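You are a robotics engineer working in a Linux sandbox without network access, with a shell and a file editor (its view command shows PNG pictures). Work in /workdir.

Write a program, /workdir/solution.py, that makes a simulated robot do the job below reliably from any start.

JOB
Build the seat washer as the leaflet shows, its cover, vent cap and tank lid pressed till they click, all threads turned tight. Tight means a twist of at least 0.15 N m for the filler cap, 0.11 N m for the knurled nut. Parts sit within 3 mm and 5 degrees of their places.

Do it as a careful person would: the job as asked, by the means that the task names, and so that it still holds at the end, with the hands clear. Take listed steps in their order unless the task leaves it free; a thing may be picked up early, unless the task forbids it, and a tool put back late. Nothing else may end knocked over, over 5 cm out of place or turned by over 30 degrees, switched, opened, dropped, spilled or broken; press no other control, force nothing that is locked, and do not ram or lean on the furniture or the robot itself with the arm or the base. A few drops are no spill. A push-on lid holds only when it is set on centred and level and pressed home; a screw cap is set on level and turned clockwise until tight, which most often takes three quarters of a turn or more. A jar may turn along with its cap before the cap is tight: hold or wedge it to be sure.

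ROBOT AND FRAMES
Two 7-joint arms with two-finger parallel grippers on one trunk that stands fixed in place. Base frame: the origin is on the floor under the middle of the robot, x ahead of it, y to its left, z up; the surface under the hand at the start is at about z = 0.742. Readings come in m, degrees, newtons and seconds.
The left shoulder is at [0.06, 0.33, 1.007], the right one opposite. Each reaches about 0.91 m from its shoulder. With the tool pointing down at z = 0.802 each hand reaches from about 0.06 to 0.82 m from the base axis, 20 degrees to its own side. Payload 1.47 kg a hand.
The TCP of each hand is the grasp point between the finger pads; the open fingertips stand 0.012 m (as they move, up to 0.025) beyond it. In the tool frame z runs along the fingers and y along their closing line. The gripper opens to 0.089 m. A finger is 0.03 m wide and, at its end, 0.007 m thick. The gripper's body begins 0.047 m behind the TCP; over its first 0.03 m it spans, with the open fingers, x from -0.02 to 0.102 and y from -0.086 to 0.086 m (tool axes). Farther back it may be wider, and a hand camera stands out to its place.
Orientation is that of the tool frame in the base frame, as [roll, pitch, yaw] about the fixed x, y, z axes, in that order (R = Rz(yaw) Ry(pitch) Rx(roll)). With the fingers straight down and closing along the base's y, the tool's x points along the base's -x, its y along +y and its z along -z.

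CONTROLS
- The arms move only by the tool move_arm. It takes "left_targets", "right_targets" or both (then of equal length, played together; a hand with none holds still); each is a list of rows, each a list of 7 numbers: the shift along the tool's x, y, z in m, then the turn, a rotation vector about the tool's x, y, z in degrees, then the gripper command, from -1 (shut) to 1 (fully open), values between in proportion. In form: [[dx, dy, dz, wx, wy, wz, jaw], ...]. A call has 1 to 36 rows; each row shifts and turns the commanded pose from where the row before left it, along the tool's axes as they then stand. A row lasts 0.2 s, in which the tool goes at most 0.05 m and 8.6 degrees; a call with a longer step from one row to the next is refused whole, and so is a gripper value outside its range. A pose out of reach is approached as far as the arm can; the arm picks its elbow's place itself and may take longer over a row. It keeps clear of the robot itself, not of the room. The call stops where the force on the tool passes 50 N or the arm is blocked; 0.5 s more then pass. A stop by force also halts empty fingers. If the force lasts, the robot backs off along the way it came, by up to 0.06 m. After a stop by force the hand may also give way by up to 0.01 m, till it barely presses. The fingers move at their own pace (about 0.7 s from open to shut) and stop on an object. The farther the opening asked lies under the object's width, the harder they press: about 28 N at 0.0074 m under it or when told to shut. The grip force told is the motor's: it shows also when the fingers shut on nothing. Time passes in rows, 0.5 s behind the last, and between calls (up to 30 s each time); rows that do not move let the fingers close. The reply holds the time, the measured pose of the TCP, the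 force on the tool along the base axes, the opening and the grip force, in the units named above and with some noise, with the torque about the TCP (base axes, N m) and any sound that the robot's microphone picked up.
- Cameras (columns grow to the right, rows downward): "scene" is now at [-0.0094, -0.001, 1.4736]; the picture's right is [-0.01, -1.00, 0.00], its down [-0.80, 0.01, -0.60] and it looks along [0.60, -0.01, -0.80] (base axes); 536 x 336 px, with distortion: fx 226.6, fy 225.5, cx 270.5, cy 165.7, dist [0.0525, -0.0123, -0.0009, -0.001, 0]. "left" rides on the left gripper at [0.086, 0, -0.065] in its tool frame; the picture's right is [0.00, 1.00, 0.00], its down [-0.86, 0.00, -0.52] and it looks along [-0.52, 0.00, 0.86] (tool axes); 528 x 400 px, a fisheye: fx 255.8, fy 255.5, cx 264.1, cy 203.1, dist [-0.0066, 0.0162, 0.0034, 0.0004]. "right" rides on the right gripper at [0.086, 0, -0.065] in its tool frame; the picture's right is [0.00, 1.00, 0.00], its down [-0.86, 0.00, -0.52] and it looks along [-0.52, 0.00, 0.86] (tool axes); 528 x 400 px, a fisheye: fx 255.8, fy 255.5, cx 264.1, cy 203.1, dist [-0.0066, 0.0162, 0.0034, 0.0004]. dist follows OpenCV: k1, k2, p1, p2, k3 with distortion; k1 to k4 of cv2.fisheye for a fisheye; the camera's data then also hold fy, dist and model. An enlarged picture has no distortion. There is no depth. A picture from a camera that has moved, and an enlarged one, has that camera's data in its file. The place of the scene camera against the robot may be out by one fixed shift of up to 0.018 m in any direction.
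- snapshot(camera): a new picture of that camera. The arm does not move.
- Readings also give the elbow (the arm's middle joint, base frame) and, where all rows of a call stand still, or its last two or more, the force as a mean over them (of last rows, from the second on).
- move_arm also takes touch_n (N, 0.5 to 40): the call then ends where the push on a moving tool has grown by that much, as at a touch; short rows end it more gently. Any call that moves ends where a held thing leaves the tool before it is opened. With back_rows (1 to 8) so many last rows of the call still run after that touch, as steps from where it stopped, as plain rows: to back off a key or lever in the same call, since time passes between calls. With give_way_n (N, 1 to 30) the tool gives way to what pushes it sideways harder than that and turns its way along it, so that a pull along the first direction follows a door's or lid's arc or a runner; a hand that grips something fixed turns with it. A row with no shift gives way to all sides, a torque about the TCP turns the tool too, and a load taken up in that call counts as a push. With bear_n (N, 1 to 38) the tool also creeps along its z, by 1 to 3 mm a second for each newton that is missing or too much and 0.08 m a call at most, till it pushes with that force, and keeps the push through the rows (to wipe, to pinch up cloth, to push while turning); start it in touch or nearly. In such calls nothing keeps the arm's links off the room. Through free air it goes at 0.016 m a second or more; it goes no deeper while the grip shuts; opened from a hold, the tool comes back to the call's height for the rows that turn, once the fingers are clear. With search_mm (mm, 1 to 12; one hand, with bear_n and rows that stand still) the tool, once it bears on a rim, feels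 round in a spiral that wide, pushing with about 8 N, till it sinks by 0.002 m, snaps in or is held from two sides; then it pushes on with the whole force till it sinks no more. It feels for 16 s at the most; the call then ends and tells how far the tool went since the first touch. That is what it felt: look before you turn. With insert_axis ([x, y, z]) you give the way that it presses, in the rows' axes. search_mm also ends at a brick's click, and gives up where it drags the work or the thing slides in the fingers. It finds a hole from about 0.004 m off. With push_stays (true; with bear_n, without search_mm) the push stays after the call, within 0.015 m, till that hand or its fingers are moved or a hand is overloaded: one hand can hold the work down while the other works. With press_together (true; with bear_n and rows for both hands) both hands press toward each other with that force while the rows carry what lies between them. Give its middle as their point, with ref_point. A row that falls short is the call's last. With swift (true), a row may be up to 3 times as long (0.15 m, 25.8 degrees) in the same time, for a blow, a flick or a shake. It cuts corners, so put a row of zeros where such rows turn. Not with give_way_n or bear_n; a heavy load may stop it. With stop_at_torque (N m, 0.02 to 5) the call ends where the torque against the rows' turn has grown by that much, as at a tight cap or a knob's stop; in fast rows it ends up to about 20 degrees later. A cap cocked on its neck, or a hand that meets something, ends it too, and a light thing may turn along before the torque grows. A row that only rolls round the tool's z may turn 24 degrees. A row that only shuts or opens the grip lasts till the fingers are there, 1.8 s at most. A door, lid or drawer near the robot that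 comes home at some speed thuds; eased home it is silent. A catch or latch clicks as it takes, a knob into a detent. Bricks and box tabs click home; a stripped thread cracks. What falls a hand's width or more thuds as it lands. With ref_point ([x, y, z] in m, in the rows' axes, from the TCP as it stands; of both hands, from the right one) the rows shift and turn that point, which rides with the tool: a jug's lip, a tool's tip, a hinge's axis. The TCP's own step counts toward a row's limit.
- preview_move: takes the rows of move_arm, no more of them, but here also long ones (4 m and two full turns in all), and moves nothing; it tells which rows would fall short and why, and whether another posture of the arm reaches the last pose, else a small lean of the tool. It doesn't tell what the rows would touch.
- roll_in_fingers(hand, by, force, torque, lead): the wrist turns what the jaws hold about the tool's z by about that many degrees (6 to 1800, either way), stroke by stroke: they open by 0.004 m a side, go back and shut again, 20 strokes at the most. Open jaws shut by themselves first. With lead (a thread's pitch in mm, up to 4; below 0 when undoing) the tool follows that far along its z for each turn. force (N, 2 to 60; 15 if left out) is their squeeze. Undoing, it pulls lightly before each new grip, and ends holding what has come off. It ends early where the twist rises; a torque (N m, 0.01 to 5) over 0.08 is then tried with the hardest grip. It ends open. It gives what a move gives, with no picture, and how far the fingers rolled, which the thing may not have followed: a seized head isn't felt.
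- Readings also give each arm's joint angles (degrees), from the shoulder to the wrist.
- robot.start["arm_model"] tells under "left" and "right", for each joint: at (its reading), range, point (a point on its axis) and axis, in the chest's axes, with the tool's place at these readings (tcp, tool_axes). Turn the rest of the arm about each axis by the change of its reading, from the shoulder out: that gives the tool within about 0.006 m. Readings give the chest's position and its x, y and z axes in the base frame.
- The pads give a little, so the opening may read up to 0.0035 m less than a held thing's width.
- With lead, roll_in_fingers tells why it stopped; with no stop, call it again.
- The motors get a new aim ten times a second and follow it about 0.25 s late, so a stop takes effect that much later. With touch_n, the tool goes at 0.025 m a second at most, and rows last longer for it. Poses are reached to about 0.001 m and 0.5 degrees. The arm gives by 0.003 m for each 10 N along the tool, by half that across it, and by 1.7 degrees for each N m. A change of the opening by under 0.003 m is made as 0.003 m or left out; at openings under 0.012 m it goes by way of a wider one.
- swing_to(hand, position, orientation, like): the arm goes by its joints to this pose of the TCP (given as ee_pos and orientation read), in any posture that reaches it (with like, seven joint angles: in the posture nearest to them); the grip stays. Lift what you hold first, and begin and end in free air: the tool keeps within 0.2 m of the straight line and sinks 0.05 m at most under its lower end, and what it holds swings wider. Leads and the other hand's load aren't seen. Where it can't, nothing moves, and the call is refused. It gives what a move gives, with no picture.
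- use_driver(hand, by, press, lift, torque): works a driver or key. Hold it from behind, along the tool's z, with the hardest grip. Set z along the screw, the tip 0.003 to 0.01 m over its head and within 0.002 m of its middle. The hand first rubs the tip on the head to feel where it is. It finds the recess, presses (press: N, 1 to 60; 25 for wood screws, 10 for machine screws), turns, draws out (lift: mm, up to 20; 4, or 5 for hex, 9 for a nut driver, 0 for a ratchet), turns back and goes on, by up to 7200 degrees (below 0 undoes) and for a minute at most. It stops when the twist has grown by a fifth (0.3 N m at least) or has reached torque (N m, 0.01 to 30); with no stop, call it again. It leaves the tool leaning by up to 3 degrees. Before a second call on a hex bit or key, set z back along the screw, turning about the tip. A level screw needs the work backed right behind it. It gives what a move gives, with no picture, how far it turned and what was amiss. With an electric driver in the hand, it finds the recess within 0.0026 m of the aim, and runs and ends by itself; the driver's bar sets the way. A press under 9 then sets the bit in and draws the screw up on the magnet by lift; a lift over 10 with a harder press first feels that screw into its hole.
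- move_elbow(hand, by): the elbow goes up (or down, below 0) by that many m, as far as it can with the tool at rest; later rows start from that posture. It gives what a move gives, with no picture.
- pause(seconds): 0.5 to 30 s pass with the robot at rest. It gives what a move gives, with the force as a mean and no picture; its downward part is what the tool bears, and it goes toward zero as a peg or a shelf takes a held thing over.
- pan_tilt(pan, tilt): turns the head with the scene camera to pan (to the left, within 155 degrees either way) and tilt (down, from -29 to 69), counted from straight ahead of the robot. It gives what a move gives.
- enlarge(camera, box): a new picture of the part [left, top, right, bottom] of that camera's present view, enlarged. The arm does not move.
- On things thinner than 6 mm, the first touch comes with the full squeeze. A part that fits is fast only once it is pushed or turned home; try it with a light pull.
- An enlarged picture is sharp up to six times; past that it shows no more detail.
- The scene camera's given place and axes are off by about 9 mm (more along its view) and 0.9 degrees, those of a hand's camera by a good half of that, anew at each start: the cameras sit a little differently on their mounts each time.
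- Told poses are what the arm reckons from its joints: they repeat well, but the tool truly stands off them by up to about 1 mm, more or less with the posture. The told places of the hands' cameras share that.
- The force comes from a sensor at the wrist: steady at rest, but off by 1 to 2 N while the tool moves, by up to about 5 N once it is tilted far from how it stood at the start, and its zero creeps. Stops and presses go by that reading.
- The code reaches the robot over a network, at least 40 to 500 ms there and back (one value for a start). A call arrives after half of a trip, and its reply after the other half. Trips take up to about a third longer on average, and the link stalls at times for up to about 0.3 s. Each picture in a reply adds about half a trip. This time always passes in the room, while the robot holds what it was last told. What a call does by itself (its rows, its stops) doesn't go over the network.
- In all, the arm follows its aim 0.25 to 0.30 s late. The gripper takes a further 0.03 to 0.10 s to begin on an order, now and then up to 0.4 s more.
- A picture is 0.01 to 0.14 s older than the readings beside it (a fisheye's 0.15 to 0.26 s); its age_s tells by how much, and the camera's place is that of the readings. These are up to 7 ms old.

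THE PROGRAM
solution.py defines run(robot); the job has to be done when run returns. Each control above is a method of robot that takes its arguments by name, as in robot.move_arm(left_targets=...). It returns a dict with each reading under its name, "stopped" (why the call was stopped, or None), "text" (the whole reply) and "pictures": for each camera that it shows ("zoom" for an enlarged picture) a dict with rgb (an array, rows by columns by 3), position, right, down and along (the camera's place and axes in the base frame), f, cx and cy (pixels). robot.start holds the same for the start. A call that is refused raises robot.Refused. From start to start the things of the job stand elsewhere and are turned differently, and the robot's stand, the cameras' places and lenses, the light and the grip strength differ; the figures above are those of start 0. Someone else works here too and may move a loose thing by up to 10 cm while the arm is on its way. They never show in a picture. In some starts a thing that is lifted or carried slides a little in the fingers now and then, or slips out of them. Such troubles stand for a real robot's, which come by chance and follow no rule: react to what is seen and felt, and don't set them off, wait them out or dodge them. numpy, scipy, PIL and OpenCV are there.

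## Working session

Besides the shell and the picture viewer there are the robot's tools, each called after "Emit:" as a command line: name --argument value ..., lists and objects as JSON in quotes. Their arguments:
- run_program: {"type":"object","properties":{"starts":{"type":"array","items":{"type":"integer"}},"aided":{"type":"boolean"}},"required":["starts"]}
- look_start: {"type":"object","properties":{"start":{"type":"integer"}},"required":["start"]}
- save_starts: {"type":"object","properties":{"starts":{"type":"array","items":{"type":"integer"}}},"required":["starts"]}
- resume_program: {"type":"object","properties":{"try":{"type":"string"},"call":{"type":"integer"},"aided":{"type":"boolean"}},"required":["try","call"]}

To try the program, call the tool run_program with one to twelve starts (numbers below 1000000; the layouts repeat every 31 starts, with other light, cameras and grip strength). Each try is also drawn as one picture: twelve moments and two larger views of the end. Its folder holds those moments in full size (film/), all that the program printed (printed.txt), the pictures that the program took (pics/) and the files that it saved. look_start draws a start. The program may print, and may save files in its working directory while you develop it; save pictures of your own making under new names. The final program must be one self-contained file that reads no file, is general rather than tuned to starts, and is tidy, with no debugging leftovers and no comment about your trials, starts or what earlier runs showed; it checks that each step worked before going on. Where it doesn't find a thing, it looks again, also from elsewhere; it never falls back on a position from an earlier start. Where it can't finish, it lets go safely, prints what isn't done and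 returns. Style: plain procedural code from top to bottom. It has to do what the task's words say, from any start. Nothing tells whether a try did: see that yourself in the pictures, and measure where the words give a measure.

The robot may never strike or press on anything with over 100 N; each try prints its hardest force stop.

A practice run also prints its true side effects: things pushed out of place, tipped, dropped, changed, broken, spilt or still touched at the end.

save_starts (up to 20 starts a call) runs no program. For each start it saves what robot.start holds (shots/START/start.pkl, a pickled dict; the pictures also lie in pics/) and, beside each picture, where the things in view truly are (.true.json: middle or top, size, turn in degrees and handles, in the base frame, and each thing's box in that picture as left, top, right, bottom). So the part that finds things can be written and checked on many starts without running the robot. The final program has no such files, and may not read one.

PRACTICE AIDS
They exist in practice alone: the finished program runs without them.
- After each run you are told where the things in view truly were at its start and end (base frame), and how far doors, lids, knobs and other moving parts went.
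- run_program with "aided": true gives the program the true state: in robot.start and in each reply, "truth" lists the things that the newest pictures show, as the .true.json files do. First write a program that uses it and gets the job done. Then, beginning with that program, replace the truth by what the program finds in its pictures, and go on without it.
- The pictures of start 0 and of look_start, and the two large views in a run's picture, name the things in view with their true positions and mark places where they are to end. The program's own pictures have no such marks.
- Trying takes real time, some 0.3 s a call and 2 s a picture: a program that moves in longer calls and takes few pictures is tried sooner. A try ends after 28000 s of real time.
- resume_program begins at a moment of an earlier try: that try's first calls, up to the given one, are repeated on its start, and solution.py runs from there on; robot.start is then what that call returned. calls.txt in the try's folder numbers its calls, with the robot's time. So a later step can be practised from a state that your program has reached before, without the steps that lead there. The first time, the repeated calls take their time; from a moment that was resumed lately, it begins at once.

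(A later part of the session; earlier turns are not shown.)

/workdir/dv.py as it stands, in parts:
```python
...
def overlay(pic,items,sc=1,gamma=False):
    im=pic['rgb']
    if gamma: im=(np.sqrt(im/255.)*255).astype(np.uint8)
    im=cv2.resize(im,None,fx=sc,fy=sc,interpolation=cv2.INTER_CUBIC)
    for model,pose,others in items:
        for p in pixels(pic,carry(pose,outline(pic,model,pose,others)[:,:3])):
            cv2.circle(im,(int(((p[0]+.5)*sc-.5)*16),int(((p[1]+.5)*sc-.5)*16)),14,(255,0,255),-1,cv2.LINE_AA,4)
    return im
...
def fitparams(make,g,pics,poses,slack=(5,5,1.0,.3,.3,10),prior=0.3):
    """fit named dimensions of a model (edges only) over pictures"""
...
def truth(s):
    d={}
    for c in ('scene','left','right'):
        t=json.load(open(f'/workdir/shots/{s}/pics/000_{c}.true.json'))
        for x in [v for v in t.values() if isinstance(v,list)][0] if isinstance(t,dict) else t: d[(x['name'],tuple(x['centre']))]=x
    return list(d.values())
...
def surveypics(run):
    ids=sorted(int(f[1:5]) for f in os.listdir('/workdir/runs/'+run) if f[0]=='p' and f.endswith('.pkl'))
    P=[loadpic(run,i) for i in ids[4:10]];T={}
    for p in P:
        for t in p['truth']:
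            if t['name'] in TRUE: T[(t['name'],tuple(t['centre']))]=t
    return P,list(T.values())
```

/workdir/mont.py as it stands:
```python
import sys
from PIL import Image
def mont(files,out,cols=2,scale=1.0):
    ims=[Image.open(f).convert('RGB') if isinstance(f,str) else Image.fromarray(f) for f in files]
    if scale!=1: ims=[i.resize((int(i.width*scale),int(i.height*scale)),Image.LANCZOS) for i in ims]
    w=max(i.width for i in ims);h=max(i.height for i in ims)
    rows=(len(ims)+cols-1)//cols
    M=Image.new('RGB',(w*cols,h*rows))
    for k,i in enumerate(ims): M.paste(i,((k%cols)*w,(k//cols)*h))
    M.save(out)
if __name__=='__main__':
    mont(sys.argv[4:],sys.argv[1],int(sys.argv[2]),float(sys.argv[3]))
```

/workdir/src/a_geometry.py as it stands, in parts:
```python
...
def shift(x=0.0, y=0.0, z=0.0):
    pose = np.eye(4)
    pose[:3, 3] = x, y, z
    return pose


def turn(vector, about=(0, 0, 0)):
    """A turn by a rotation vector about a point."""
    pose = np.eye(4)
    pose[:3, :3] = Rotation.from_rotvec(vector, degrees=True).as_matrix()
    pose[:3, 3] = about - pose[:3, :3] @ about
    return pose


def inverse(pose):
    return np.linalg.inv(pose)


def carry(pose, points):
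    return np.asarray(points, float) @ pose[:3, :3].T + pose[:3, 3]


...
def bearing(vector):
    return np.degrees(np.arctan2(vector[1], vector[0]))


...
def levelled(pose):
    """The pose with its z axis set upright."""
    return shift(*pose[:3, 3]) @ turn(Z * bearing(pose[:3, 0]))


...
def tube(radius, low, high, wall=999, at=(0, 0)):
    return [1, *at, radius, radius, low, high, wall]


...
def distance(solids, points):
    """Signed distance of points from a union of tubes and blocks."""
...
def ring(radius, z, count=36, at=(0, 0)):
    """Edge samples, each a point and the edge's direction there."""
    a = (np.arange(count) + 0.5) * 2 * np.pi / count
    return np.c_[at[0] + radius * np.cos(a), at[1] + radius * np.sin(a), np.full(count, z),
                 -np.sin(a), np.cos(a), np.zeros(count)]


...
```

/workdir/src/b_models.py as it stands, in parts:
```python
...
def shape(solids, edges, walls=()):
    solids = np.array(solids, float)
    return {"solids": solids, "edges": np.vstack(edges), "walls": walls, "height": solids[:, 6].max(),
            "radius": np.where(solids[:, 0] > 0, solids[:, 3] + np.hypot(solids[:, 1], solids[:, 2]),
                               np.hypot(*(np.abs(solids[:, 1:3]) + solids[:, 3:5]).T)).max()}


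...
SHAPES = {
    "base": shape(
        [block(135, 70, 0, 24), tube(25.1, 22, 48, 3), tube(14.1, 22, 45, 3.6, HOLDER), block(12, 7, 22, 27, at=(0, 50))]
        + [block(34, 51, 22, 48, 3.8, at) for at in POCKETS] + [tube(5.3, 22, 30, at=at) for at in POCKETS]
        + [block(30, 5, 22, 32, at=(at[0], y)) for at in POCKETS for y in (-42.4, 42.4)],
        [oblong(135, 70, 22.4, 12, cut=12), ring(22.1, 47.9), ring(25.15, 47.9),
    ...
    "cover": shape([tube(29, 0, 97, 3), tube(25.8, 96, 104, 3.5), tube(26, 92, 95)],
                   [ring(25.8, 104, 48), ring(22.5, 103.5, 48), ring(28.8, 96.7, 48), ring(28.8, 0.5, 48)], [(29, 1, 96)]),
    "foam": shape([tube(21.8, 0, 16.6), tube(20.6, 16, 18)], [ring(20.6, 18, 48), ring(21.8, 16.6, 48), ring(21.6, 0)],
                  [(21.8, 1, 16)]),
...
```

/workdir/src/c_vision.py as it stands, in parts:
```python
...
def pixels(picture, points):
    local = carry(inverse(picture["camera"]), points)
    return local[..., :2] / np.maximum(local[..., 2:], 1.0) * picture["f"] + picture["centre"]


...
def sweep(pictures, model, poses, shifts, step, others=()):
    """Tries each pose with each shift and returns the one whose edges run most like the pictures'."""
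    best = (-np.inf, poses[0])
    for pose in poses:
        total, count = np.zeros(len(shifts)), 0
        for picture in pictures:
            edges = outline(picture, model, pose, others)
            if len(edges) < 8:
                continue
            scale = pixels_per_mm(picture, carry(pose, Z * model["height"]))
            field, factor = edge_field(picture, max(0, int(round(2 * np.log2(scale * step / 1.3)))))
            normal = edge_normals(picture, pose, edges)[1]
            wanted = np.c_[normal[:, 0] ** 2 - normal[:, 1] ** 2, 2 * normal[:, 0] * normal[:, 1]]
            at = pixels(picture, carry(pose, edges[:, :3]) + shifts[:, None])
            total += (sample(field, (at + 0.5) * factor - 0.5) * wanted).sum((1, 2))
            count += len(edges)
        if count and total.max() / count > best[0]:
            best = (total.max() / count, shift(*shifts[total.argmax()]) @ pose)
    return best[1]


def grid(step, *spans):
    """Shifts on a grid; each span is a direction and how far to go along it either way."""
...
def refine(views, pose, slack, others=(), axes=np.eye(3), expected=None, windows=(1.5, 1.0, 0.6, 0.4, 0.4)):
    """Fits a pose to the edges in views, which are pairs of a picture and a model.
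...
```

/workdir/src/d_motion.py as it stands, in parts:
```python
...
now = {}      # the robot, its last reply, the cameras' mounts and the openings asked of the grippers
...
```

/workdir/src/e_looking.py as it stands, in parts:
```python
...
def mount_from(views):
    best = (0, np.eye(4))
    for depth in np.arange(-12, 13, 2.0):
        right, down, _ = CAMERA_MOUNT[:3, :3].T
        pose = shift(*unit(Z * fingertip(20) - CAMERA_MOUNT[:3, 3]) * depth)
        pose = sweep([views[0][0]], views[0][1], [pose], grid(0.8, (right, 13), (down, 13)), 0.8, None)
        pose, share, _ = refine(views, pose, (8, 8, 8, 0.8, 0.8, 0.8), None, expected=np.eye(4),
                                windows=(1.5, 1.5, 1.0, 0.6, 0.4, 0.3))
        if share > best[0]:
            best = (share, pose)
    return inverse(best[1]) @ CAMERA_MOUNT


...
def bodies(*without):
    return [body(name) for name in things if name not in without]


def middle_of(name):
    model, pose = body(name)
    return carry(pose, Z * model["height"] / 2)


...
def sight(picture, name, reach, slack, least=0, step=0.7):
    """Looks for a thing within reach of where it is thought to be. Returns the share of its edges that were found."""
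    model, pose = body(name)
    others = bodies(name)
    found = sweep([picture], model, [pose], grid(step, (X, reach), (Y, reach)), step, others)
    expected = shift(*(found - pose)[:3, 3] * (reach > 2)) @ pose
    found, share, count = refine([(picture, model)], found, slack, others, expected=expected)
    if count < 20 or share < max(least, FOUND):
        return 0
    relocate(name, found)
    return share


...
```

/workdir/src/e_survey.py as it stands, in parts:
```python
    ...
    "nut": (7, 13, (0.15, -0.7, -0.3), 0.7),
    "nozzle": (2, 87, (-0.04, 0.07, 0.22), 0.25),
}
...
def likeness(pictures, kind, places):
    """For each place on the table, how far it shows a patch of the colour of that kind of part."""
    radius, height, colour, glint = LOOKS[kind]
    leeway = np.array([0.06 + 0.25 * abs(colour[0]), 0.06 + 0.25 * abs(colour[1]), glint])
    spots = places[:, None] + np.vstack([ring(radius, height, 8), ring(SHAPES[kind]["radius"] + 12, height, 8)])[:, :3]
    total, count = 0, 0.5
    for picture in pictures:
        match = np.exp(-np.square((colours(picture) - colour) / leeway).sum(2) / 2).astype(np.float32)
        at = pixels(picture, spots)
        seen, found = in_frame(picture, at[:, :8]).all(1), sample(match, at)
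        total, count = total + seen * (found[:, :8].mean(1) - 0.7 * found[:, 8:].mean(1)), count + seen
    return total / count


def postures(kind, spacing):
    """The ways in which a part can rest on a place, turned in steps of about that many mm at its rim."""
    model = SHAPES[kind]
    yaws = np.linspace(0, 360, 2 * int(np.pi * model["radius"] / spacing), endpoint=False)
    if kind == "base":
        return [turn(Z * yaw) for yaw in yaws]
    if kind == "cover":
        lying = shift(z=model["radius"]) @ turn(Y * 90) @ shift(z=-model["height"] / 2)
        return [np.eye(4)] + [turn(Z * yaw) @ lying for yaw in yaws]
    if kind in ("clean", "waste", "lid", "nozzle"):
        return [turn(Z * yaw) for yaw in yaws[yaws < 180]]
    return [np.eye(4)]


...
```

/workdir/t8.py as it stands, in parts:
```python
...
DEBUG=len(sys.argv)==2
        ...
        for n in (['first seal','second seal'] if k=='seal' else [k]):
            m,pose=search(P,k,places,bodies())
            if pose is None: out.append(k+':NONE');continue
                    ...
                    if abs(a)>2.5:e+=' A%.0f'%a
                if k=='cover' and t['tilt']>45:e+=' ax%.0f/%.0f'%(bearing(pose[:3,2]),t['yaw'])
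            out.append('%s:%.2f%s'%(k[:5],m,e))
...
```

View /workdir/v.png

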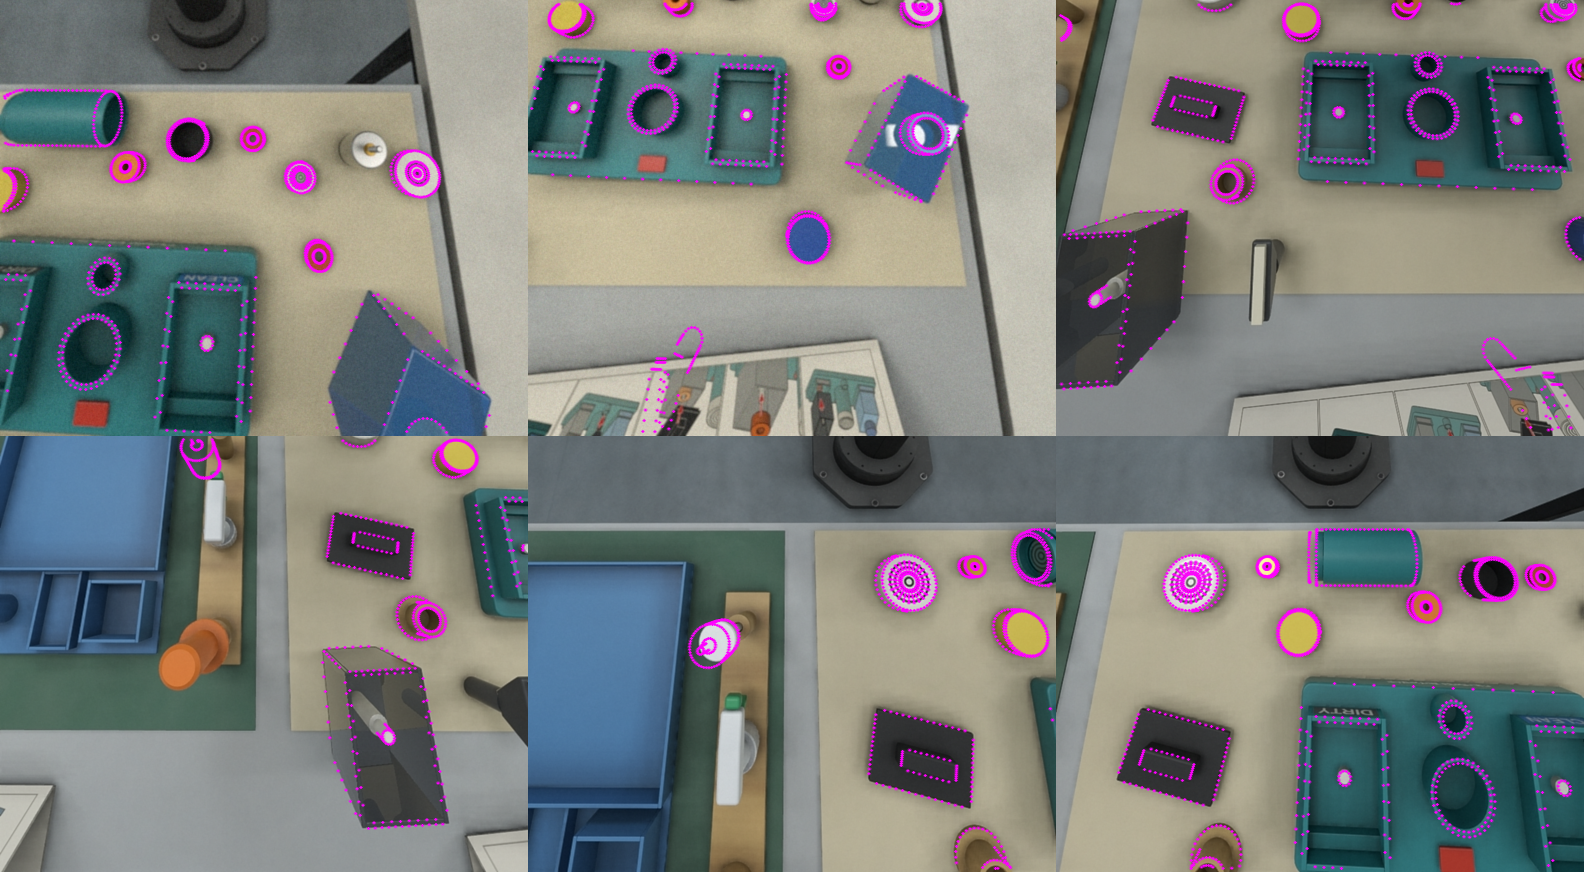

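```bash
cd /workdir && cat > ed.py <<'E'
def sub(f,a,b):
    f='/workdir/src/'+[x for x in __import__('os').listdir('/workdir/src') if x.startswith(f)][0]
    s=open(f).read();assert s.count(a)==1,(f,a,s.count(a));open(f,'w').write(s.replace(a,b))
def redef(f,name,new):
    import re
    f='/workdir/src/'+[x for x in __import__('os').listdir('/workdir/src') if x.startswith(f)][0]
    s=open(f).read();m=re.search(r'^def %s\(.*?(?=^\S|\Z)'%name,s,re.S|re.M);assert m,name
    tail=m.group(0)[len(m.group(0).rstrip('\n')):]
    open(f,'w').write(s[:m.start()]+(new.strip('\n')+tail if new else '')+s[m.end():])
E
python3 - <<'E'
exec(open('/workdir/ed.py').read())
sub('e_s','"nozzle": (2, 87, (-0.04, 0.07, 0.22), 0.25)','"nozzle": (5, 40, (-0.06, 0.17, -1.1), 0.45)')
sub('e_s','''    if kind in ("clean", "waste", "lid", "nozzle"):
        return [turn(Z * yaw) for yaw in yaws[yaws < 180]]
''','''    if kind in ("clean", "waste", "lid", "nozzle"):
        return [shift(z=z) @ turn(Z * yaw) for yaw in yaws[yaws < 180] for z in ((0, 5) if kind == "nozzle" else (0,))]
''')
redef('e_s','search','''
def search(pictures, kind, places, others, prior=1):
    """The likeliest pose of a part at one of the places, beside the things already known, and its merit."""
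    model, best = SHAPES[kind], (0, None)
    patch = np.maximum(likeness(pictures, kind, places), 0) * prior
    for other_model, pose in others:
        if not (kind == "nozzle" and other_model is SHAPES["stand"]):
            live = np.flatnonzero(patch > 0.02)
            gaps = distance(other_model["solids"], carry(inverse(pose), places[live] + Z * 6))
            patch[live[gaps < LOOKS[kind][0]]] = 0
    size = model["height"] / 2 if kind == "cover" else model["radius"]
    step, reach = max(2, size / 30), min(5 + size / 4, 25)
    for _ in range(8):
        strength, place = patch.max(), places[patch.argmax()]
        if strength < 0.06 or 0.7 * strength ** 0.3 < best[0]:
            break
        for _ in range(3):
            near = np.linalg.norm(places - place, axis=1) < size + 4
            place = np.average(places[near], 0, patch[near] ** 2 + 1e-9)
        patch[near] = 0
        poses = [shift(*place) @ posture for posture in postures(kind, 2.5 * step)]
        pose = sweep(pictures, model, poses, grid(step, (X, reach), (Y, reach)), step)
        pose, share, count = refine([(picture, model) for picture in pictures], pose, (5, 5, 1, 0.3, 0.3, 8), others,
                                    windows=(2 * step, 1.5 * step, 2, 1.5))
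        merit = share * strength ** 0.3 * min(1, count / 60)
        if DEBUG: print('      ', kind, pose[:3, 3].round(), round(strength, 2), round(share, 2), count, round(merit, 2))
        if merit > best[0]:
            best = (merit, pose)
    return best
''')
s=open('/workdir/t8.py').read()
s=s.replace("m,pose=search(P,k,places,bodies())","""prior=1
            if len(things)>9:
                Q=np.array([middle_of(x) for x in things]);prior=np.exp(-np.square(np.maximum(np.maximum(Q.min(0)-places,places-Q.max(0))[:,:2],0)/130).sum(1))
            m,pose=search(P,k,places,bodies(),prior)""").replace("d>2.5","d>5").replace("bearing(pose[:3,2]),t['yaw'])","bearing(pose[:3,2]),t['yaw'])").replace("m,e))","m,e+(' z%.0f'%(pose[2,3]-742) if k=='nozzle' else '')))")
open('/workdir/t8.py','w').write(s)
E
(python3 t8.py 0 1 2 3 4 5 > /tmp/a.txt & python3 t8.py 6 7 8 9 10 11 > /tmp/b.txt; wait); cat /tmp/a.txt /tmp/b.txt
```

```text
0 15s base:0.69 clean:0.49 cover:0.60 waste:0.63 lid:0.73 boot:0.47 cap:0.49 foam:0.71 float:0.89 seal:0.65 seal:0.53 vent:0.65 impel:0.49 motor:0.50 strai:0.45 stand:0.43 nut:0.63 nozzl:0.57 z-1
1 18s base:0.50 clean:0.66 cover:0.57 ax-52/-52 waste:0.65 lid:0.56 D5 boot:0.50 cap:0.34 foam:0.69 float:0.59 seal:0.70 D5 seal:0.60 vent:0.72 impel:0.57 motor:0.42 strai:0.59 stand:0.30 nut:0.49 nozzl:0.45 z-2
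2 19s base:0.63 clean:0.67 cover:0.51 ax54/54 waste:0.54 lid:0.70 boot:0.45 cap:0.42 foam:0.54 float:0.78 seal:0.81 seal:0.50 vent:0.66 impel:0.54 motor:0.42 strai:0.45 stand:0.39 nut:0.69 nozzl:0.52 z-1
3 21s base:0.74 clean:0.63 cover:0.42 ax-13/166 waste:0.63 lid:0.63 boot:0.57 cap:0.61 foam:0.66 float:0.90 seal:0.68 seal:0.74 vent:0.66 impel:0.78 motor:0.52 strai:0.49 stand:0.44 nut:0.50 nozzl:0.45 z3
4 17s base:0.66 clean:0.70 cover:0.73 ax-165/-165 waste:0.58 lid:0.80 boot:0.55 cap:0.62 foam:0.64 float:0.93 seal:0.55 seal:0.55 vent:0.49 impel:0.74 motor:0.50 strai:0.54 stand:0.40 nut:0.74 nozzl:0.58 z-1
5 19s base:0.77 clean:0.57 cover:0.65 ax-7/-7 waste:0.73 lid:0.74 boot:0.51 cap:0.45 foam:0.71 float:0.83 seal:0.67 seal:0.44 vent:0.75 impel:0.66 motor:0.44 strai:0.51 stand:0.45 nut:0.55 nozzl:0.51 z-1
6 14s base:0.56 clean:0.64 cover:0.57 ax-91/179 waste:0.62 lid:0.80 boot:0.62 cap:0.71 foam:0.66 float:0.71 seal:0.87 seal:0.80 vent:0.73 impel:0.67 motor:0.46 strai:0.45 stand:0.43 nut:0.69 nozzl:0.57 z-2
7 16s base:0.70 clean:0.45 cover:0.48 ax24/25 waste:0.68 lid:0.73 boot:0.59 cap:0.46 foam:0.73 float:0.82 seal:0.61 seal:0.46 vent:0.58 impel:0.81 motor:0.44 strai:0.51 stand:0.42 nut:0.73 nozzl:0.58 A3 z-2
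8 21s base:0.66 clean:0.56 cover:0.50 ax88/88 waste:0.57 lid:0.71 boot:0.64 cap:0.57 foam:0.76 float:0.66 seal:0.86 seal:0.73 vent:0.65 impel:0.79 motor:0.53 strai:0.51 stand:0.25 nut:0.78 nozzl:0.28 D159 A85 z5
9 24s base:0.40 clean:0.74 cover:0.53 ax-14/-15 waste:0.63 lid:0.61 boot:0.48 cap:0.61 foam:0.67 float:0.88 seal:0.77 seal:0.81 vent:0.66 impel:0.51 motor:0.68 strai:0.58 stand:0.34 nut:0.60 nozzl:0.56 A3 z-0
10 16s base:0.75 clean:0.73 cover:0.63 waste:0.55 lid:0.71 boot:0.61 cap:0.69 foam:0.60 float:0.89 seal:0.84 seal:0.81 vent:0.71 impel:0.82 motor:0.53 strai:0.58 stand:0.40 nut:0.73 nozzl:0.63 z1
11 22s base:0.63 clean:0.66 cover:0.55 ax-108/-108 waste:0.57 lid:0.47 boot:0.50 cap:0.65 foam:0.67 float:0.68 seal:0.80 seal:0.83 vent:0.75 impel:0.74 motor:0.30 D724 strai:0.14 D693 stand:0.28 nut:0.62 nozzl:0.62 z0
```

```bash
cd /workdir && python3 t8.py 8 | grep -E "nozz|stand"; cp v.png v2.png; python3 t8.py 11 | grep -E "motor|strai"; python3 -c "
exec(open('dv.py').read())
for s,k in ((11,'motor'),(11,'strainer'),(8,'brush nozzle')): print([t for t in truth(s) if t['name']==k])
from PIL import Image
a=Image.open('v.png');b=Image.open('v2.png')
mont([np.array(a.crop((0,0,1056,436))),np.array(b.crop((0,436,1056,872)))],'v.png',1,1.3)"
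```

```text
       stand [ 611. -523.  742.] 0.17 0.21 228 0.12
       stand [ 641. -335.  741.] 0.16 0.44 303 0.25
       stand [ 633. -524.  741.] 0.16 0.24 229 0.14
       stand [ 522. -527.  741.] 0.14 0.41 130 0.23
       stand [ 455. -526.  743.] 0.12 0.38 114 0.2
       stand [ 464. -322.  741.] 0.11 0.32 216 0.16
       stand [ 663. -526.  742.] 0.09 0.29 206 0.14
       stand [ 569. -527.  743.] 0.08 0.32 229 0.15
       nozzle [ 673. -402.  740.] 0.4 0.29 150 0.22
       nozzle [ 725. -408.  741.] 0.39 0.33 122 0.25
       nozzle [ 737. -440.  749.] 0.38 0.2 90 0.15
       nozzle [ 778. -249.  747.] 0.32 0.39 184 0.28
       nozzle [ 788. -190.  741.] 0.32 0.39 215 0.27
       nozzle [555. 211. 749.] 0.32 0.24 248 0.17
       nozzle [360. 211. 750.] 0.31 0.32 118 0.23
       nozzle [ 510. -174.  749.] 0.28 0.22 220 0.15
8 18s base:0.66 clean:0.56 cover:0.50 ax88/88 waste:0.57 lid:0.71 boot:0.64 cap:0.57 foam:0.76 float:0.66 seal:0.86 seal:0.73 vent:0.65 impel:0.79 motor:0.53 strai:0.51 stand:0.25 nut:0.78 nozzl:0.28 D159 A85 z5
       motor [ 642. -341.  743.] 0.47 0.22 353 0.18
       motor [ 695. -341.  744.] 0.42 0.24 312 0.18
       motor [ 603. -400.  741.] 0.41 0.38 317 0.3
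       motor [ 497. -337.  743.] 0.39 0.25 169 0.19
       motor [814.  29. 741.] 0.38 0.19 314 0.15
       motor [802. 114. 742.] 0.37 0.2 318 0.15
       motor [ 427. -341.  742.] 0.37 0.23 201 0.17
       motor [ 772. -340.  742.] 0.37 0.15 156 0.11
       strainer [ 629. -342.  742.] 0.53 0.14 317 0.11
       strainer [ 715. -341.  742.] 0.49 0.1 291 0.08
       strainer [ 672. -341.  741.] 0.47 0.12 295 0.09
       strainer [ 676. -341.  742.] 0.46 0.11 293 0.09
       strainer [ 750. -336.  742.] 0.44 0.12 168 0.1
       strainer [ 727. -341.  741.] 0.42 0.12 284 0.1
       strainer [ 501. -341.  742.] 0.41 0.19 144 0.14
       strainer [ 782. -341.  742.] 0.4 0.09 141 0.07
11 18s base:0.63 clean:0.66 cover:0.55 ax-108/-108 waste:0.57 lid:0.47 boot:0.50 cap:0.65 foam:0.67 float:0.68 seal:0.80 seal:0.83 vent:0.75 impel:0.74 motor:0.30 D724 strai:0.14 D693 stand:0.28 nut:0.62 nozzl:0.62 z0
[{'name': 'motor', 'centre': [0.431, 0.303, 0.782], 'size': [0.036, 0.036, 0.081], 'yaw': -105.0, 'tilt': 0, 'foot_top_z': [0.742, 0.823], 'box': [480, 124, 518, 155]}]
[{'name': 'strainer', 'centre': [0.67, 0.331, 0.753], 'size': [0.031, 0.031, 0.023], 'yaw': 131.0, 'tilt': 0, 'foot_top_z': [0.742, 0.765], 'box': [457, 228, 471, 243]}]
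[{'name': 'brush nozzle', 'centre': [0.645, -0.335, 0.791], 'size': [0.054, 0.02, 0.088], 'yaw': 0.0, 'tilt': 0, 'foot_top_z': [0.747, 0.835], 'box': [164, 238, 187, 279]}]
```

View /workdir/v.png

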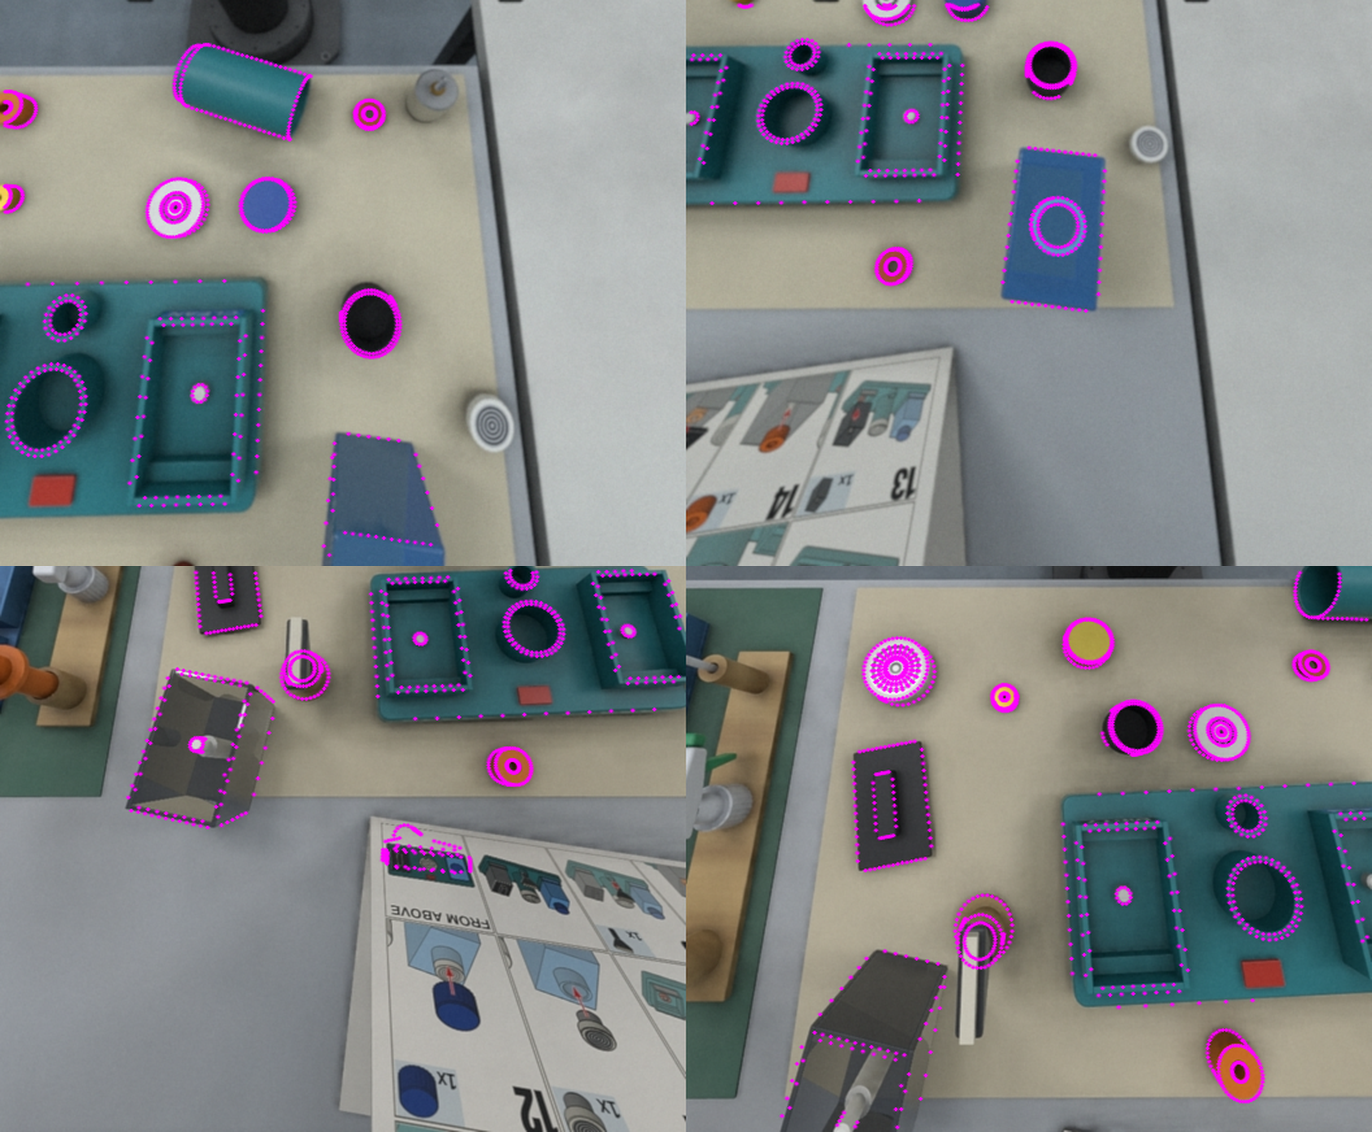

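```bash
cd /workdir && python3 - <<'E'
exec(open('/workdir/ed.py').read())
sub('c_v','''returns the one whose edges run most like the pictures'."""''','''returns the one whose edges run most like the pictures', with its score."""''')
sub('c_v','''            best = (total.max() / count, shift(*shifts[total.argmax()]) @ pose)
    return best[1]''','''            best = (total.max() / count, shift(*shifts[total.argmax()]) @ pose)
    return best''')
sub('c_v','best = (-np.inf, poses[0])','best = (0, poses[0])')
sub('e_l','pose = sweep([views[0][0]]','_, pose = sweep([views[0][0]]')
sub('e_l','found = sweep([picture], model','_, found = sweep([picture], model')
sub('b_m','ring(28.8, 0.5, 48)], [(29, 1, 96)]),','ring(28.8, 0.5, 48)],\n                   [(29, 1, 88), (29, 88, 96), (25.8, 98, 103.5)]),')
sub('e_s','''        return [shift(z=z) @ turn(Z * yaw) for yaw in yaws[yaws < 180] for z in ((0, 5) if kind == "nozzle" else (0,))]
''','''        return [turn(Z * yaw) for yaw in yaws[yaws < 180]]
''')
sub('e_s','- 0.7 * found','- 0.5 * found')
redef('e_s','search','''
def search(pictures, kind, places, others, prior=1):
    """The likeliest pose of a part at one of the places, beside the things already known, and its merit."""
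    model = SHAPES[kind]
    patch = np.maximum(likeness(pictures, kind, places), 0) * prior
    for other_model, pose in others:
        if not (kind == "nozzle" and other_model is SHAPES["stand"]):
            live = np.flatnonzero(patch > 0.02)
            gaps = distance(other_model["solids"], carry(inverse(pose), places[live] + Z * 6))
            patch[live[gaps < LOOKS[kind][0]]] = 0
    size = model["height"] / 2 if kind == "cover" else model["radius"]
    step, reach = max(2, size / 30), min(5 + size / 4, 25)
    shifts, rests = grid(step, (X, reach), (Y, reach)), postures(kind, 2.5 * step)
    guesses, least = [], max(0.04, patch.max() / 5)
    while patch.max() > least and len(guesses) < min(600 / len(rests), 120):
        strength, place = patch.max(), places[patch.argmax()]
        for window in (size, size, size / 2):
            near = np.linalg.norm(places - place, axis=1) < window + 4
            place = np.average(places[near], 0, patch[near] ** 2 + 1e-9)
        patch[near | (patch == strength)] = 0
        poses = [shift(*place) @ rest for rest in rests]
        guesses.append((sweep(pictures, model, poses, shifts, step, None)[0] * strength ** 0.3, strength, poses))
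    best = (0, None)
    for rough, strength, poses in sorted(guesses, key=lambda guess: -guess[0])[:3]:
        if best[0] < 0.55:
            _, pose = sweep(pictures, model, poses, shifts, step)
            pose, share, count = refine([(picture, model) for picture in pictures], pose, (5, 5, 2, 0.3, 0.3, 8), others,
                                        windows=(2 * step, 1.5 * step, 2, 1.5))
            merit = share * strength ** 0.3 * min(1, count / 60)
            if DEBUG: print('      ', kind, len(guesses), pose[:3, 3].round(), round(strength, 2), round(rough, 2), round(share, 2), count, round(merit, 2))
            if merit > best[0]:
                best = (merit, pose)
    return best
''')
E
(python3 t8.py 0 1 2 3 4 5 > /tmp/a.txt & python3 t8.py 6 7 8 9 10 11 > /tmp/b.txt; wait); cat /tmp/a.txt /tmp/b.txt;  python3 t8.py 11 | grep -vE "^11"
```

```text
0 63s base:0.70 clean:0.44 cover:0.60 waste:0.64 lid:0.75 boot:0.47 cap:0.50 foam:0.73 float:0.89 seal:0.58 seal:0.66 vent:0.58 impel:0.49 motor:0.51 strai:0.46 stand:0.44 nut:0.60 nozzl:0.57 z-1
1 57s base:0.52 clean:0.65 cover:0.58 ax-52/-52 waste:0.64 lid:0.57 boot:0.50 cap:0.34 foam:0.70 float:0.60 seal:0.60 seal:0.70 D5 vent:0.74 impel:0.59 motor:0.43 strai:0.59 stand:0.29 nut:0.48 nozzl:0.48 z-3
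2 58s base:0.63 clean:0.68 cover:0.52 ax54/54 waste:0.55 lid:0.71 boot:0.46 cap:0.41 foam:0.54 float:0.78 seal:0.80 seal:0.45 vent:0.68 impel:0.51 motor:0.43 strai:0.44 stand:0.37 nut:0.67 nozzl:0.52 z-1
3 45s base:0.74 clean:0.63 cover:0.42 ax-13/166 waste:0.64 lid:0.65 boot:0.55 cap:0.61 foam:0.67 float:0.89 seal:0.67 seal:0.75 vent:0.48 impel:0.80 motor:0.53 strai:0.51 stand:0.42 nut:0.48 nozzl:0.51 z1
4 46s base:0.59 clean:0.70 cover:0.74 ax-165/-165 waste:0.59 lid:0.80 boot:0.55 cap:0.62 foam:0.64 float:0.93 seal:0.56 seal:0.54 vent:0.61 impel:0.76 motor:0.52 strai:0.55 stand:0.40 nut:0.72 nozzl:0.58 z-1
5 50s base:0.77 clean:0.56 cover:0.66 ax-7/-7 waste:0.73 lid:0.78 boot:0.52 cap:0.45 foam:0.72 float:0.83 seal:0.68 seal:0.46 vent:0.76 impel:0.67 motor:0.47 strai:0.51 stand:0.45 nut:0.55 nozzl:0.50 z-1
6 60s base:0.55 clean:0.63 cover:0.59 ax-91/179 waste:0.65 lid:0.80 boot:0.63 cap:0.72 foam:0.66 float:0.71 seal:0.80 seal:0.87 vent:0.75 impel:0.69 motor:0.45 strai:0.46 stand:0.42 nut:0.69 nozzl:0.58 z-2
7 57s base:0.70 clean:0.46 cover:0.41 ax24/25 waste:0.69 lid:0.73 boot:0.59 cap:0.48 foam:0.73 float:0.81 seal:0.62 seal:0.35 vent:0.60 impel:0.83 motor:0.42 strai:0.53 stand:0.42 nut:0.74 nozzl:0.61 A3 z-3
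8 52s base:0.66 clean:0.57 cover:0.54 ax88/88 waste:0.65 lid:0.70 boot:0.65 cap:0.57 foam:0.76 float:0.66 seal:0.87 seal:0.74 vent:0.67 impel:0.81 motor:0.55 strai:0.53 stand:0.27 nut:0.78 nozzl:0.47 z2
9 51s base:0.43 clean:0.75 cover:0.53 ax-14/-15 waste:0.64 lid:0.62 boot:0.50 cap:0.61 foam:0.66 float:0.88 seal:0.77 seal:0.82 vent:0.71 impel:0.52 motor:0.68 strai:0.58 stand:0.34 nut:0.60 nozzl:0.60 z-0
10 45s base:0.76 clean:0.75 cover:0.65 waste:0.55 lid:0.70 boot:0.61 cap:0.70 foam:0.60 float:0.89 seal:0.81 seal:0.85 vent:0.72 impel:0.83 motor:0.54 strai:0.60 stand:0.41 nut:0.74 nozzl:0.64 z1
11 46s base:0.64 clean:0.65 cover:0.57 ax-108/-108 waste:0.57 lid:0.47 boot:0.50 cap:0.66 foam:0.68 float:0.68 seal:0.84 seal:0.80 vent:0.76 impel:0.75 motor:0.53 strai:0.54 stand:0.31 nut:0.62 nozzl:0.64 z0
       base 9 [645.  30. 741.] 0.58 0.45 0.75 1187 0.64
       clean 18 [730. 243. 740.] 0.64 0.61 0.74 181 0.65
       cover 14 [438. 189. 770.] 0.58 0.38 0.67 323 0.57
       waste 18 [ 737. -267.  740.] 0.51 0.48 0.7 188 0.57
       lid 18 [ 559. -325.  742.] 0.74 0.57 0.51 216 0.47
       lid 18 [ 579. -333.  744.] 0.44 0.23 0.24 246 0.19
       lid 18 [ 561. -343.  742.] 0.3 0.22 0.36 176 0.25
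       boot 19 [600. 245. 742.] 0.72 0.72 0.55 400 0.5
       boot 19 [600. 245. 742.] 0.31 0.55 0.55 400 0.39
       boot 19 [600. 245. 742.] 0.23 0.43 0.5 398 0.32
       cap 42 [518. 163. 742.] 0.57 0.66 0.78 310 0.66
       foam 10 [ 516. -214.  742.] 0.78 0.68 0.73 275 0.68
       float 13 [435. -77. 743.] 0.64 0.48 0.78 298 0.68
       seal 14 [766. 114. 742.] 0.74 0.73 0.92 224 0.84
       seal 7 [439. 251. 742.] 0.74 0.68 0.88 221 0.8
       vent 104 [ 623. -170.  742.] 0.78 0.64 0.82 888 0.76
       impeller 120 [520.  84. 742.] 0.69 0.7 0.84 392 0.75
       motor 120 [430. 302. 744.] 0.37 0.18 0.71 159 0.53
       motor 120 [669. 321. 742.] 0.3 0.18 0.29 315 0.2
       motor 120 [ 603. -400.  741.] 0.43 0.17 0.4 317 0.31
       strainer 120 [667. 330. 741.] 0.58 0.49 0.63 291 0.54
       strainer 120 [667. 330. 741.] 0.37 0.38 0.62 292 0.46
       strainer 120 [663. 328. 742.] 0.35 0.33 0.46 293 0.33
       stand 42 [ 693. -185.  736.] 0.43 0.42 0.4 458 0.31
       stand 42 [ 694. -185.  738.] 0.17 0.31 0.4 458 0.24
       stand 42 [ 691. -182.  741.] 0.22 0.24 0.28 457 0.18
       nut 7 [513. -66. 742.] 0.4 0.56 0.81 245 0.62
       nozzle 36 [ 437. -138.  742.] 0.37 0.37 0.86 214 0.64
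```

```bash
cd /workdir && cat > t9.py <<'E'
exec(open('dv.py').read())
now['floor']=742
def mk(g): return shape([tube(g['rf'],0,g['hf']),tube(g['ro'],g['hf'],g['h'],g['ro']-g['ri'])],[ring(g['rf'],g['hf']),ring(g['ro'],g['h']),ring(g['ri'],g['h']),ring(g['ro'],g['hf']),ring(g['rf'],0)])
pics=[];poses=[];ims=[]
for s in (0,2,3,4,5,6,7,10):
    P,T=surveypics('026_start%d'%s);th=pickle.load(open('/tmp/found%d.pkl'%s,'rb'));pose=levelled(th['stand']['pose']);pose[2,3]=742
    for p in P:
        at=pixels(p,carry(pose,Z*15))
        if (at>40).all() and at[0]<488 and at[1]<400: pics.append(p);poses.append(pose)
g,poses=fitparams(mk,dict(rf=22,hf=4,ro=15,ri=10.5,h=26),pics,poses,slack=(3,3,.05,.05,.05,1),prior=.1)
print(g)
for p,q in list(zip(pics,poses))[:16]:
    at=pixels(p,carry(q,Z*15)).astype(int);im=overlay(p,[(mk(g),q,())],4);ims.append(im[at[1]*4-150:at[1]*4+150,at[0]*4-150:at[0]*4+150])
mont(ims,'v.png',8,.6)
E
python3 t9.py
```

```text
{'rf': 22.17, 'hf': 4.64, 'ro': 14.92, 'ri': 10.48, 'h': 26.33}
```

View /workdir/v.png

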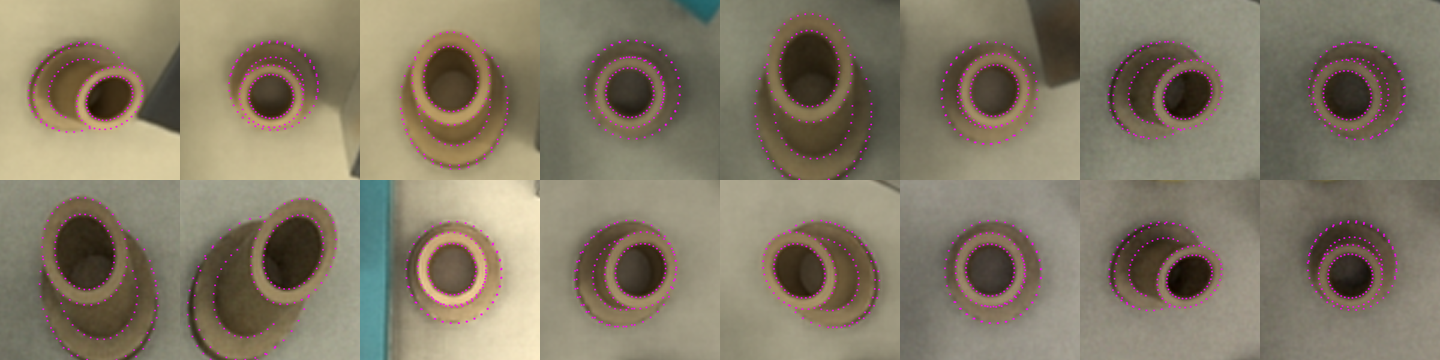

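```bash
cd /workdir && for r in 023 024 025; do grep -E "proud|snap|held|bear_n|search" runs/${r}_start0/log.txt | cut -c1-230 | sed 's/insert_axis[^]]*]//' ; done | head -70; grep -E "proud|held" runs/013_start0/log.txt | cut -c1-150; tail -32 runs/025_start0/solution.py
```

```text
   held cover 0.81 d[ 0.08  0.9  -0.13] r[-0.57 -0.    0.01]
proud 1.896261366873432 d[-0.5  -0.29  1.9 ] r[-0.22  0.05 -0.1 ]
#208 419s move_ R 8 {'bear_n': 10, '} [587.2, -72.6, 861.9] F [-1.9, -2.4, 10.6] Tz 0.0 g 58.0 27.2   
proud 1.49321735504941 d[0.54 0.9  1.49] r[-0.16 -0.04 -0.1 ]
#214 428s move_ R 6 {'bear_n': 12, '} [587.8, -73.2, 895.2] F [-1.2, -1.3, 12.4] Tz 0.01 g 42.8 2.5   
#215 430s move_ R 6 {'bear_n': 20, '} [587.3, -73.8, 893.7] F [-7.1, -4.2, 21.0] Tz 0.0 g 44.0 4.3   {'heard': 'snap'}
#216 432s move_ R 6 {'bear_n': 28, '} [587.3, -73.6, 893.6] F [-11.2, -6.0, 28.8] Tz 0.0 g 44.0 6.8   
#217 434s move_ R 6 {'bear_n': 36, '} [587.4, -73.5, 893.3] F [-14.6, -7.5, 35.8] Tz 0.01 g 45.1 10.1   
#218 436s move_ R 5  [586.4, -74.0, 904.2] F [0.4, -0.1, 0.5] Tz 0.0 g 41.7 0.1  stopped in row 5 (right hand): the held thing left the tool {'stopped in row 5 (right hand)': 'the held thing left the tool; the commanded pose is no
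#226 449s move_ R 5  [396.8, -239.3, 774.0] F [0.7, -0.1, 0.6] Tz 0.01 g 42.0 0.0  stopped in row 5 (right hand): the held thing left the tool 
   held foam 0.98 d[-0.12 -0.01  0.66] r[ 0.44 -0.05  0.64]
proud 1.7665113409168498 d[-0.4  -0.31  1.76] r[-0.01 -0.11 -0.  ]
#233 463s move_ R 8 {'bear_n': 5, '} [586.0, -74.3, 894.7] F [-1.2, -1.6, 5.5] Tz 0.05 g 40.0 1.2   
proud 1.6653660956748126 d[-0.29 -0.23  1.66] r[ 0.13 -0.14  0.1 ]
   held vent 0.92 d[0.1  0.08 0.08] r[ 0.19  0.27 -0.  ]
proud 3.0541710548957326 d[ 0.4  -0.02  3.06] r[ 0.25 -0.22  0.  ]
#254 497s move_ R 8 {'bear_n': 10, '} [587.4, -73.8, 890.0] F [-1.2, -1.5, 9.5] Tz 0.01 g 58.5 27.6   
proud 2.5492603148122726 d[1.38 0.33 2.56] r[ 0.36 -0.39  0.  ]
#260 506s move_ R 6 {'bear_n': 12, '} [586.7, -74.3, 911.2] F [-2.6, -1.8, 11.6] Tz 0.01 g 30.5 0.8   
#261 508s move_ R 6 {'bear_n': 20, '} [588.8, -76.4, 909.1] F [-4.3, -4.4, 19.8] Tz -0.01 g 31.9 3.0   {'heard': 'snap'}
#262 510s move_ R 5  [586.5, -74.7, 922.3] F [0.7, -0.2, 0.5] Tz 0.0 g 30.0 0.1  stopped in row 3 (right hand): the held thing left the tool 
   held clean 0.8 d[-0.92 -0.17  0.21] r[ 0.05 -0.28  0.1 ]
proud -0.10253403081458146 d[ 0.3  -0.25 -0.1 ] r[-0.18  0.08 -0.13]
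#278 540s move_ L 8 {'bear_n': 10, '} [580.0, 20.2, 864.1] F [-1.0, 1.8, 8.4] Tz -0.1 g 58.8 27.4   
proud -0.2022313492674357 d[ 0.35 -0.36 -0.2 ] r[-0.19  0.18 -0.13]
   held strainer 0.97 d[ 0.01  0.18 -0.05] r[-0.14  0.2  -0.07]
proud 3.22514712282225 d[0.26 0.79 3.23] r[-0.06  0.07 -0.01]
#301 579s move_ R 8 {'bear_n': 5, '} [579.8, 18.5, 916.9] F [0.1, -0.6, 5.7] Tz 0.01 g 30.8 16.5   
proud 3.1376189860596924 d[0.58 1.07 3.14] r[ 0.05 -0.1  -0.01]
   held cap 0.62 d[ 0.47 -0.04  0.07] r[-0.36 -0.25 -0.01]
proud 20.016436021038544 d[-0.27  0.28 20.01] r[0.14 0.13 0.  ]
#320 610s move_ L 8 {'bear_n': 5, '} [579.9, 21.8, 913.9] F [0.8, -1.2, 4.4] Tz 0.0 g 42.0 27.5   
proud 11.10582108320159 d[ 0.35 -0.9  11.11] r[-0.02  0.29 -0.  ]
   held waste 0.82 d[ 0.19 -0.14 -0.19] r[0.05 0.03 0.07]
proud 14.137664002700376 d[-0.17 -0.19 14.14] r[-0.19  0.29  0.11]
#420 814s move_ R 8 {'bear_n': 10, '} [592.0, -167.4, 864.4] F [-6.5, -1.9, 8.8] Tz -0.08 g 58.5 27.4   
proud 0.8345332213839356 d[-0.31  0.15  0.84] r[ 0.02 -0.   -0.09]
   held float 0.95 d[-0.76 -0.04 -0.03] r[ 0.08 -0.16  0.  ]
proud -2.2061936152978205 d[ 0.35  0.37 -2.21] r[-0.1   0.29 -0.  ]
#438 847s move_ R 8 {'bear_n': 4, '} [592.7, -167.9, 870.3] F [-0.8, -0.4, 3.7] Tz 0.0 g 28.3 13.6   
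proud -2.207151796679341 d[ 0.    0.48 -2.21] r[-0.09  0.19 -0.1 ]
   held lid 0.84 d[ 1.13 -0.01  0.31] r[ 0.27  0.67 -0.  ]
proud 1.8075445333818152 d[-0.05  0.49  1.81] r[ 0.27 -0.05  0.17]
#457 877s move_ R 8 {'bear_n': 10, '} [592.8, -166.8, 902.6] F [-2.8, -0.3, 9.1] Tz 0.0 g 16.0 24.8   
proud 1.124902065727042 d[1.11 0.67 1.11] r[ 0.39 -0.44  0.26]
#463 887s move_ R 6 {'bear_n': 12, '} [594.3, -166.6, 902.5] F [-1.9, -0.2, 11.4] Tz -0.03 g 22.1 0.0   
#464 888s move_ R 6 {'bear_n': 20, '} [594.0, -166.3, 901.4] F [-7.0, -1.7, 19.9] Tz -0.03 g 22.4 1.1   {'heard': 'snap'}
   held nozzle 0.68 d[ 0.86 -0.6  -0.1 ] r[ 0.53  0.25 -0.2 ]
proud 19.912739729084365 d[ 0.22  0.12 19.91] r[-0.11 -0.01 -0.08]
#484 927s move_ L 8 {'bear_n': 8, '} [535.3, -75.6, 854.6] F [0.2, 0.4, -1.0] Tz -0.02 g 53.5 22.4   
proud 7.311455144315687 d[ 0.18 -0.02  7.31] r[-0.21 -0.12 -0.09]
   held first seal 0.93 d[ 0.32  0.09 -0.19] r[-0.08 -0.93 -0.04]
proud 1.2866088134579954 d[0.68 0.36 1.29] r[ 0.04 -0.21 -0.1 ]
proud 1.1861263799619266 d[0.82 0.43 1.19] r[-0.03 -0.29 -0.1 ]
   held second seal 0.95 d[-0.21  0.1  -0.09] r[-0.22 -0.92 -0.11]
proud 1.5224829049358277 d[-0.27 -0.38  1.52] r[0.08 0.07 0.01]
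proud 1.4219733212328691 d[-0.13 -0.31  1.42] r[ 0.02 -0.   -0.09]
   held boot 0.87 d[-0.05 -0.06  0.05] r[ 0.25  0.06 -0.01]
proud 0.8593596558791532 d[-0.19  0.94  0.86] r[0.11 0.26 0.  ]
proud -1.4402357111079098 d[ 0.81  0.27 -1.44] r[ 0.13  0.04 -0.1 ]
   held motor 0.78 d[-0.57 -0.38 -0.26] r[ 0.59 -0.7   0.01]
proud 27.575802938907863 d[ 0.    0.03 27.58] r[-0.22 -0.1  -0.  ]
proud -0.7170436318007987 d[ 1.   -0.27 -0.72] r[-0.22 -0.1  -0.  ]
   held impeller 0.8 d[0.15 0.08 0.27] r[ 0.02 -0.22  0.  ]
proud 2.103322630838754 d[-0.06  0.34  2.1 ] r[-0.05 -0.45  0.  ]
proud 1.10308830375644 d[0.81 1.11 1.11] r[ 0.11 -0.6   0.  ]
PUSH={"cover":(42,104),"vent":(30,22),"lid":(22,9.3)}
def run(robot):
    e=dev_begin(robot);hand,in_hand,seat=e['hand'],e['in_hand'],e['seat']
    if not e.get('first'):
        things['cover']['pose']=seat;go(hand,raised(tool(hand),30))
    for step in STEPS[e.get('first',7):]:
        name=step[0]
        checkpoint(name+' begin',hand=hand,in_hand=in_hand,seat=seat,first=STEPS.index(step))
        hand,in_hand,seat=fetch(step)
        checkpoint(name+' over',hand=hand,in_hand=in_hand,seat=seat)
        move(hand,seat@shift(z=-12)@inverse(in_hand),step=3,touch_n=4);note('proud',proud(hand,in_hand,seat),dstr(seat,tool(hand)@in_hand))
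        r=press(hand,-seat[:3,2],min(step[4],10),8);note('proud',proud(hand,in_hand,seat),dstr(seat,tool(hand)@in_hand));tr(hand,name)
        things[name].update(pose=seat@shift(z=proud(hand,in_hand,seat)),fitted=True)
        checkpoint(name+' in',hand=hand,in_hand=in_hand,seat=seat)
        if name=='cap':
            grip(hand,50);holds=strokes_for(name,hand,bodies(name),10);come_round(name,hand,holds)
            for k in range(14):
                s=stroke(name,hand,holds,seat,bend=4,stop_at_torque=.2);tr(hand,'cap','clean')
                if s: break
        let_go(name,hand)
        if name in PUSH:
            gap,top=PUSH[name];now['asked'][hand]=gap
            on=things[name]['pose']@shift(z=top)@pointing(bearing((inverse(things[name]['pose'])@tool(hand))[:3,0]),0)@shift(z=-fingertip(gap))
            go(hand,raised(on,8),within=1);move(hand,raised(on,-6),step=2,touch_n=4)
            for F in (12,20,28,36):
                r=press(hand,-Z,F,6);note('pushed',F,(tool(hand)-on)[:3,3],[l for l in r['text'].split('\n') if 'sound' in l or 'click' in l])
                if r.get('heard'): break
            go(hand,raised(tool(hand),35),step=12,within=99)
        tr(hand,name)
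        sight(look(hand,middle_of(name),280),name,1.4,(1,1,3,2,2,1))
        note('rel',name,(inverse(things[step[1]]['pose'])@things[name]['pose'])[:3,3])
    park(hand);call('snapshot',camera='scene')
```

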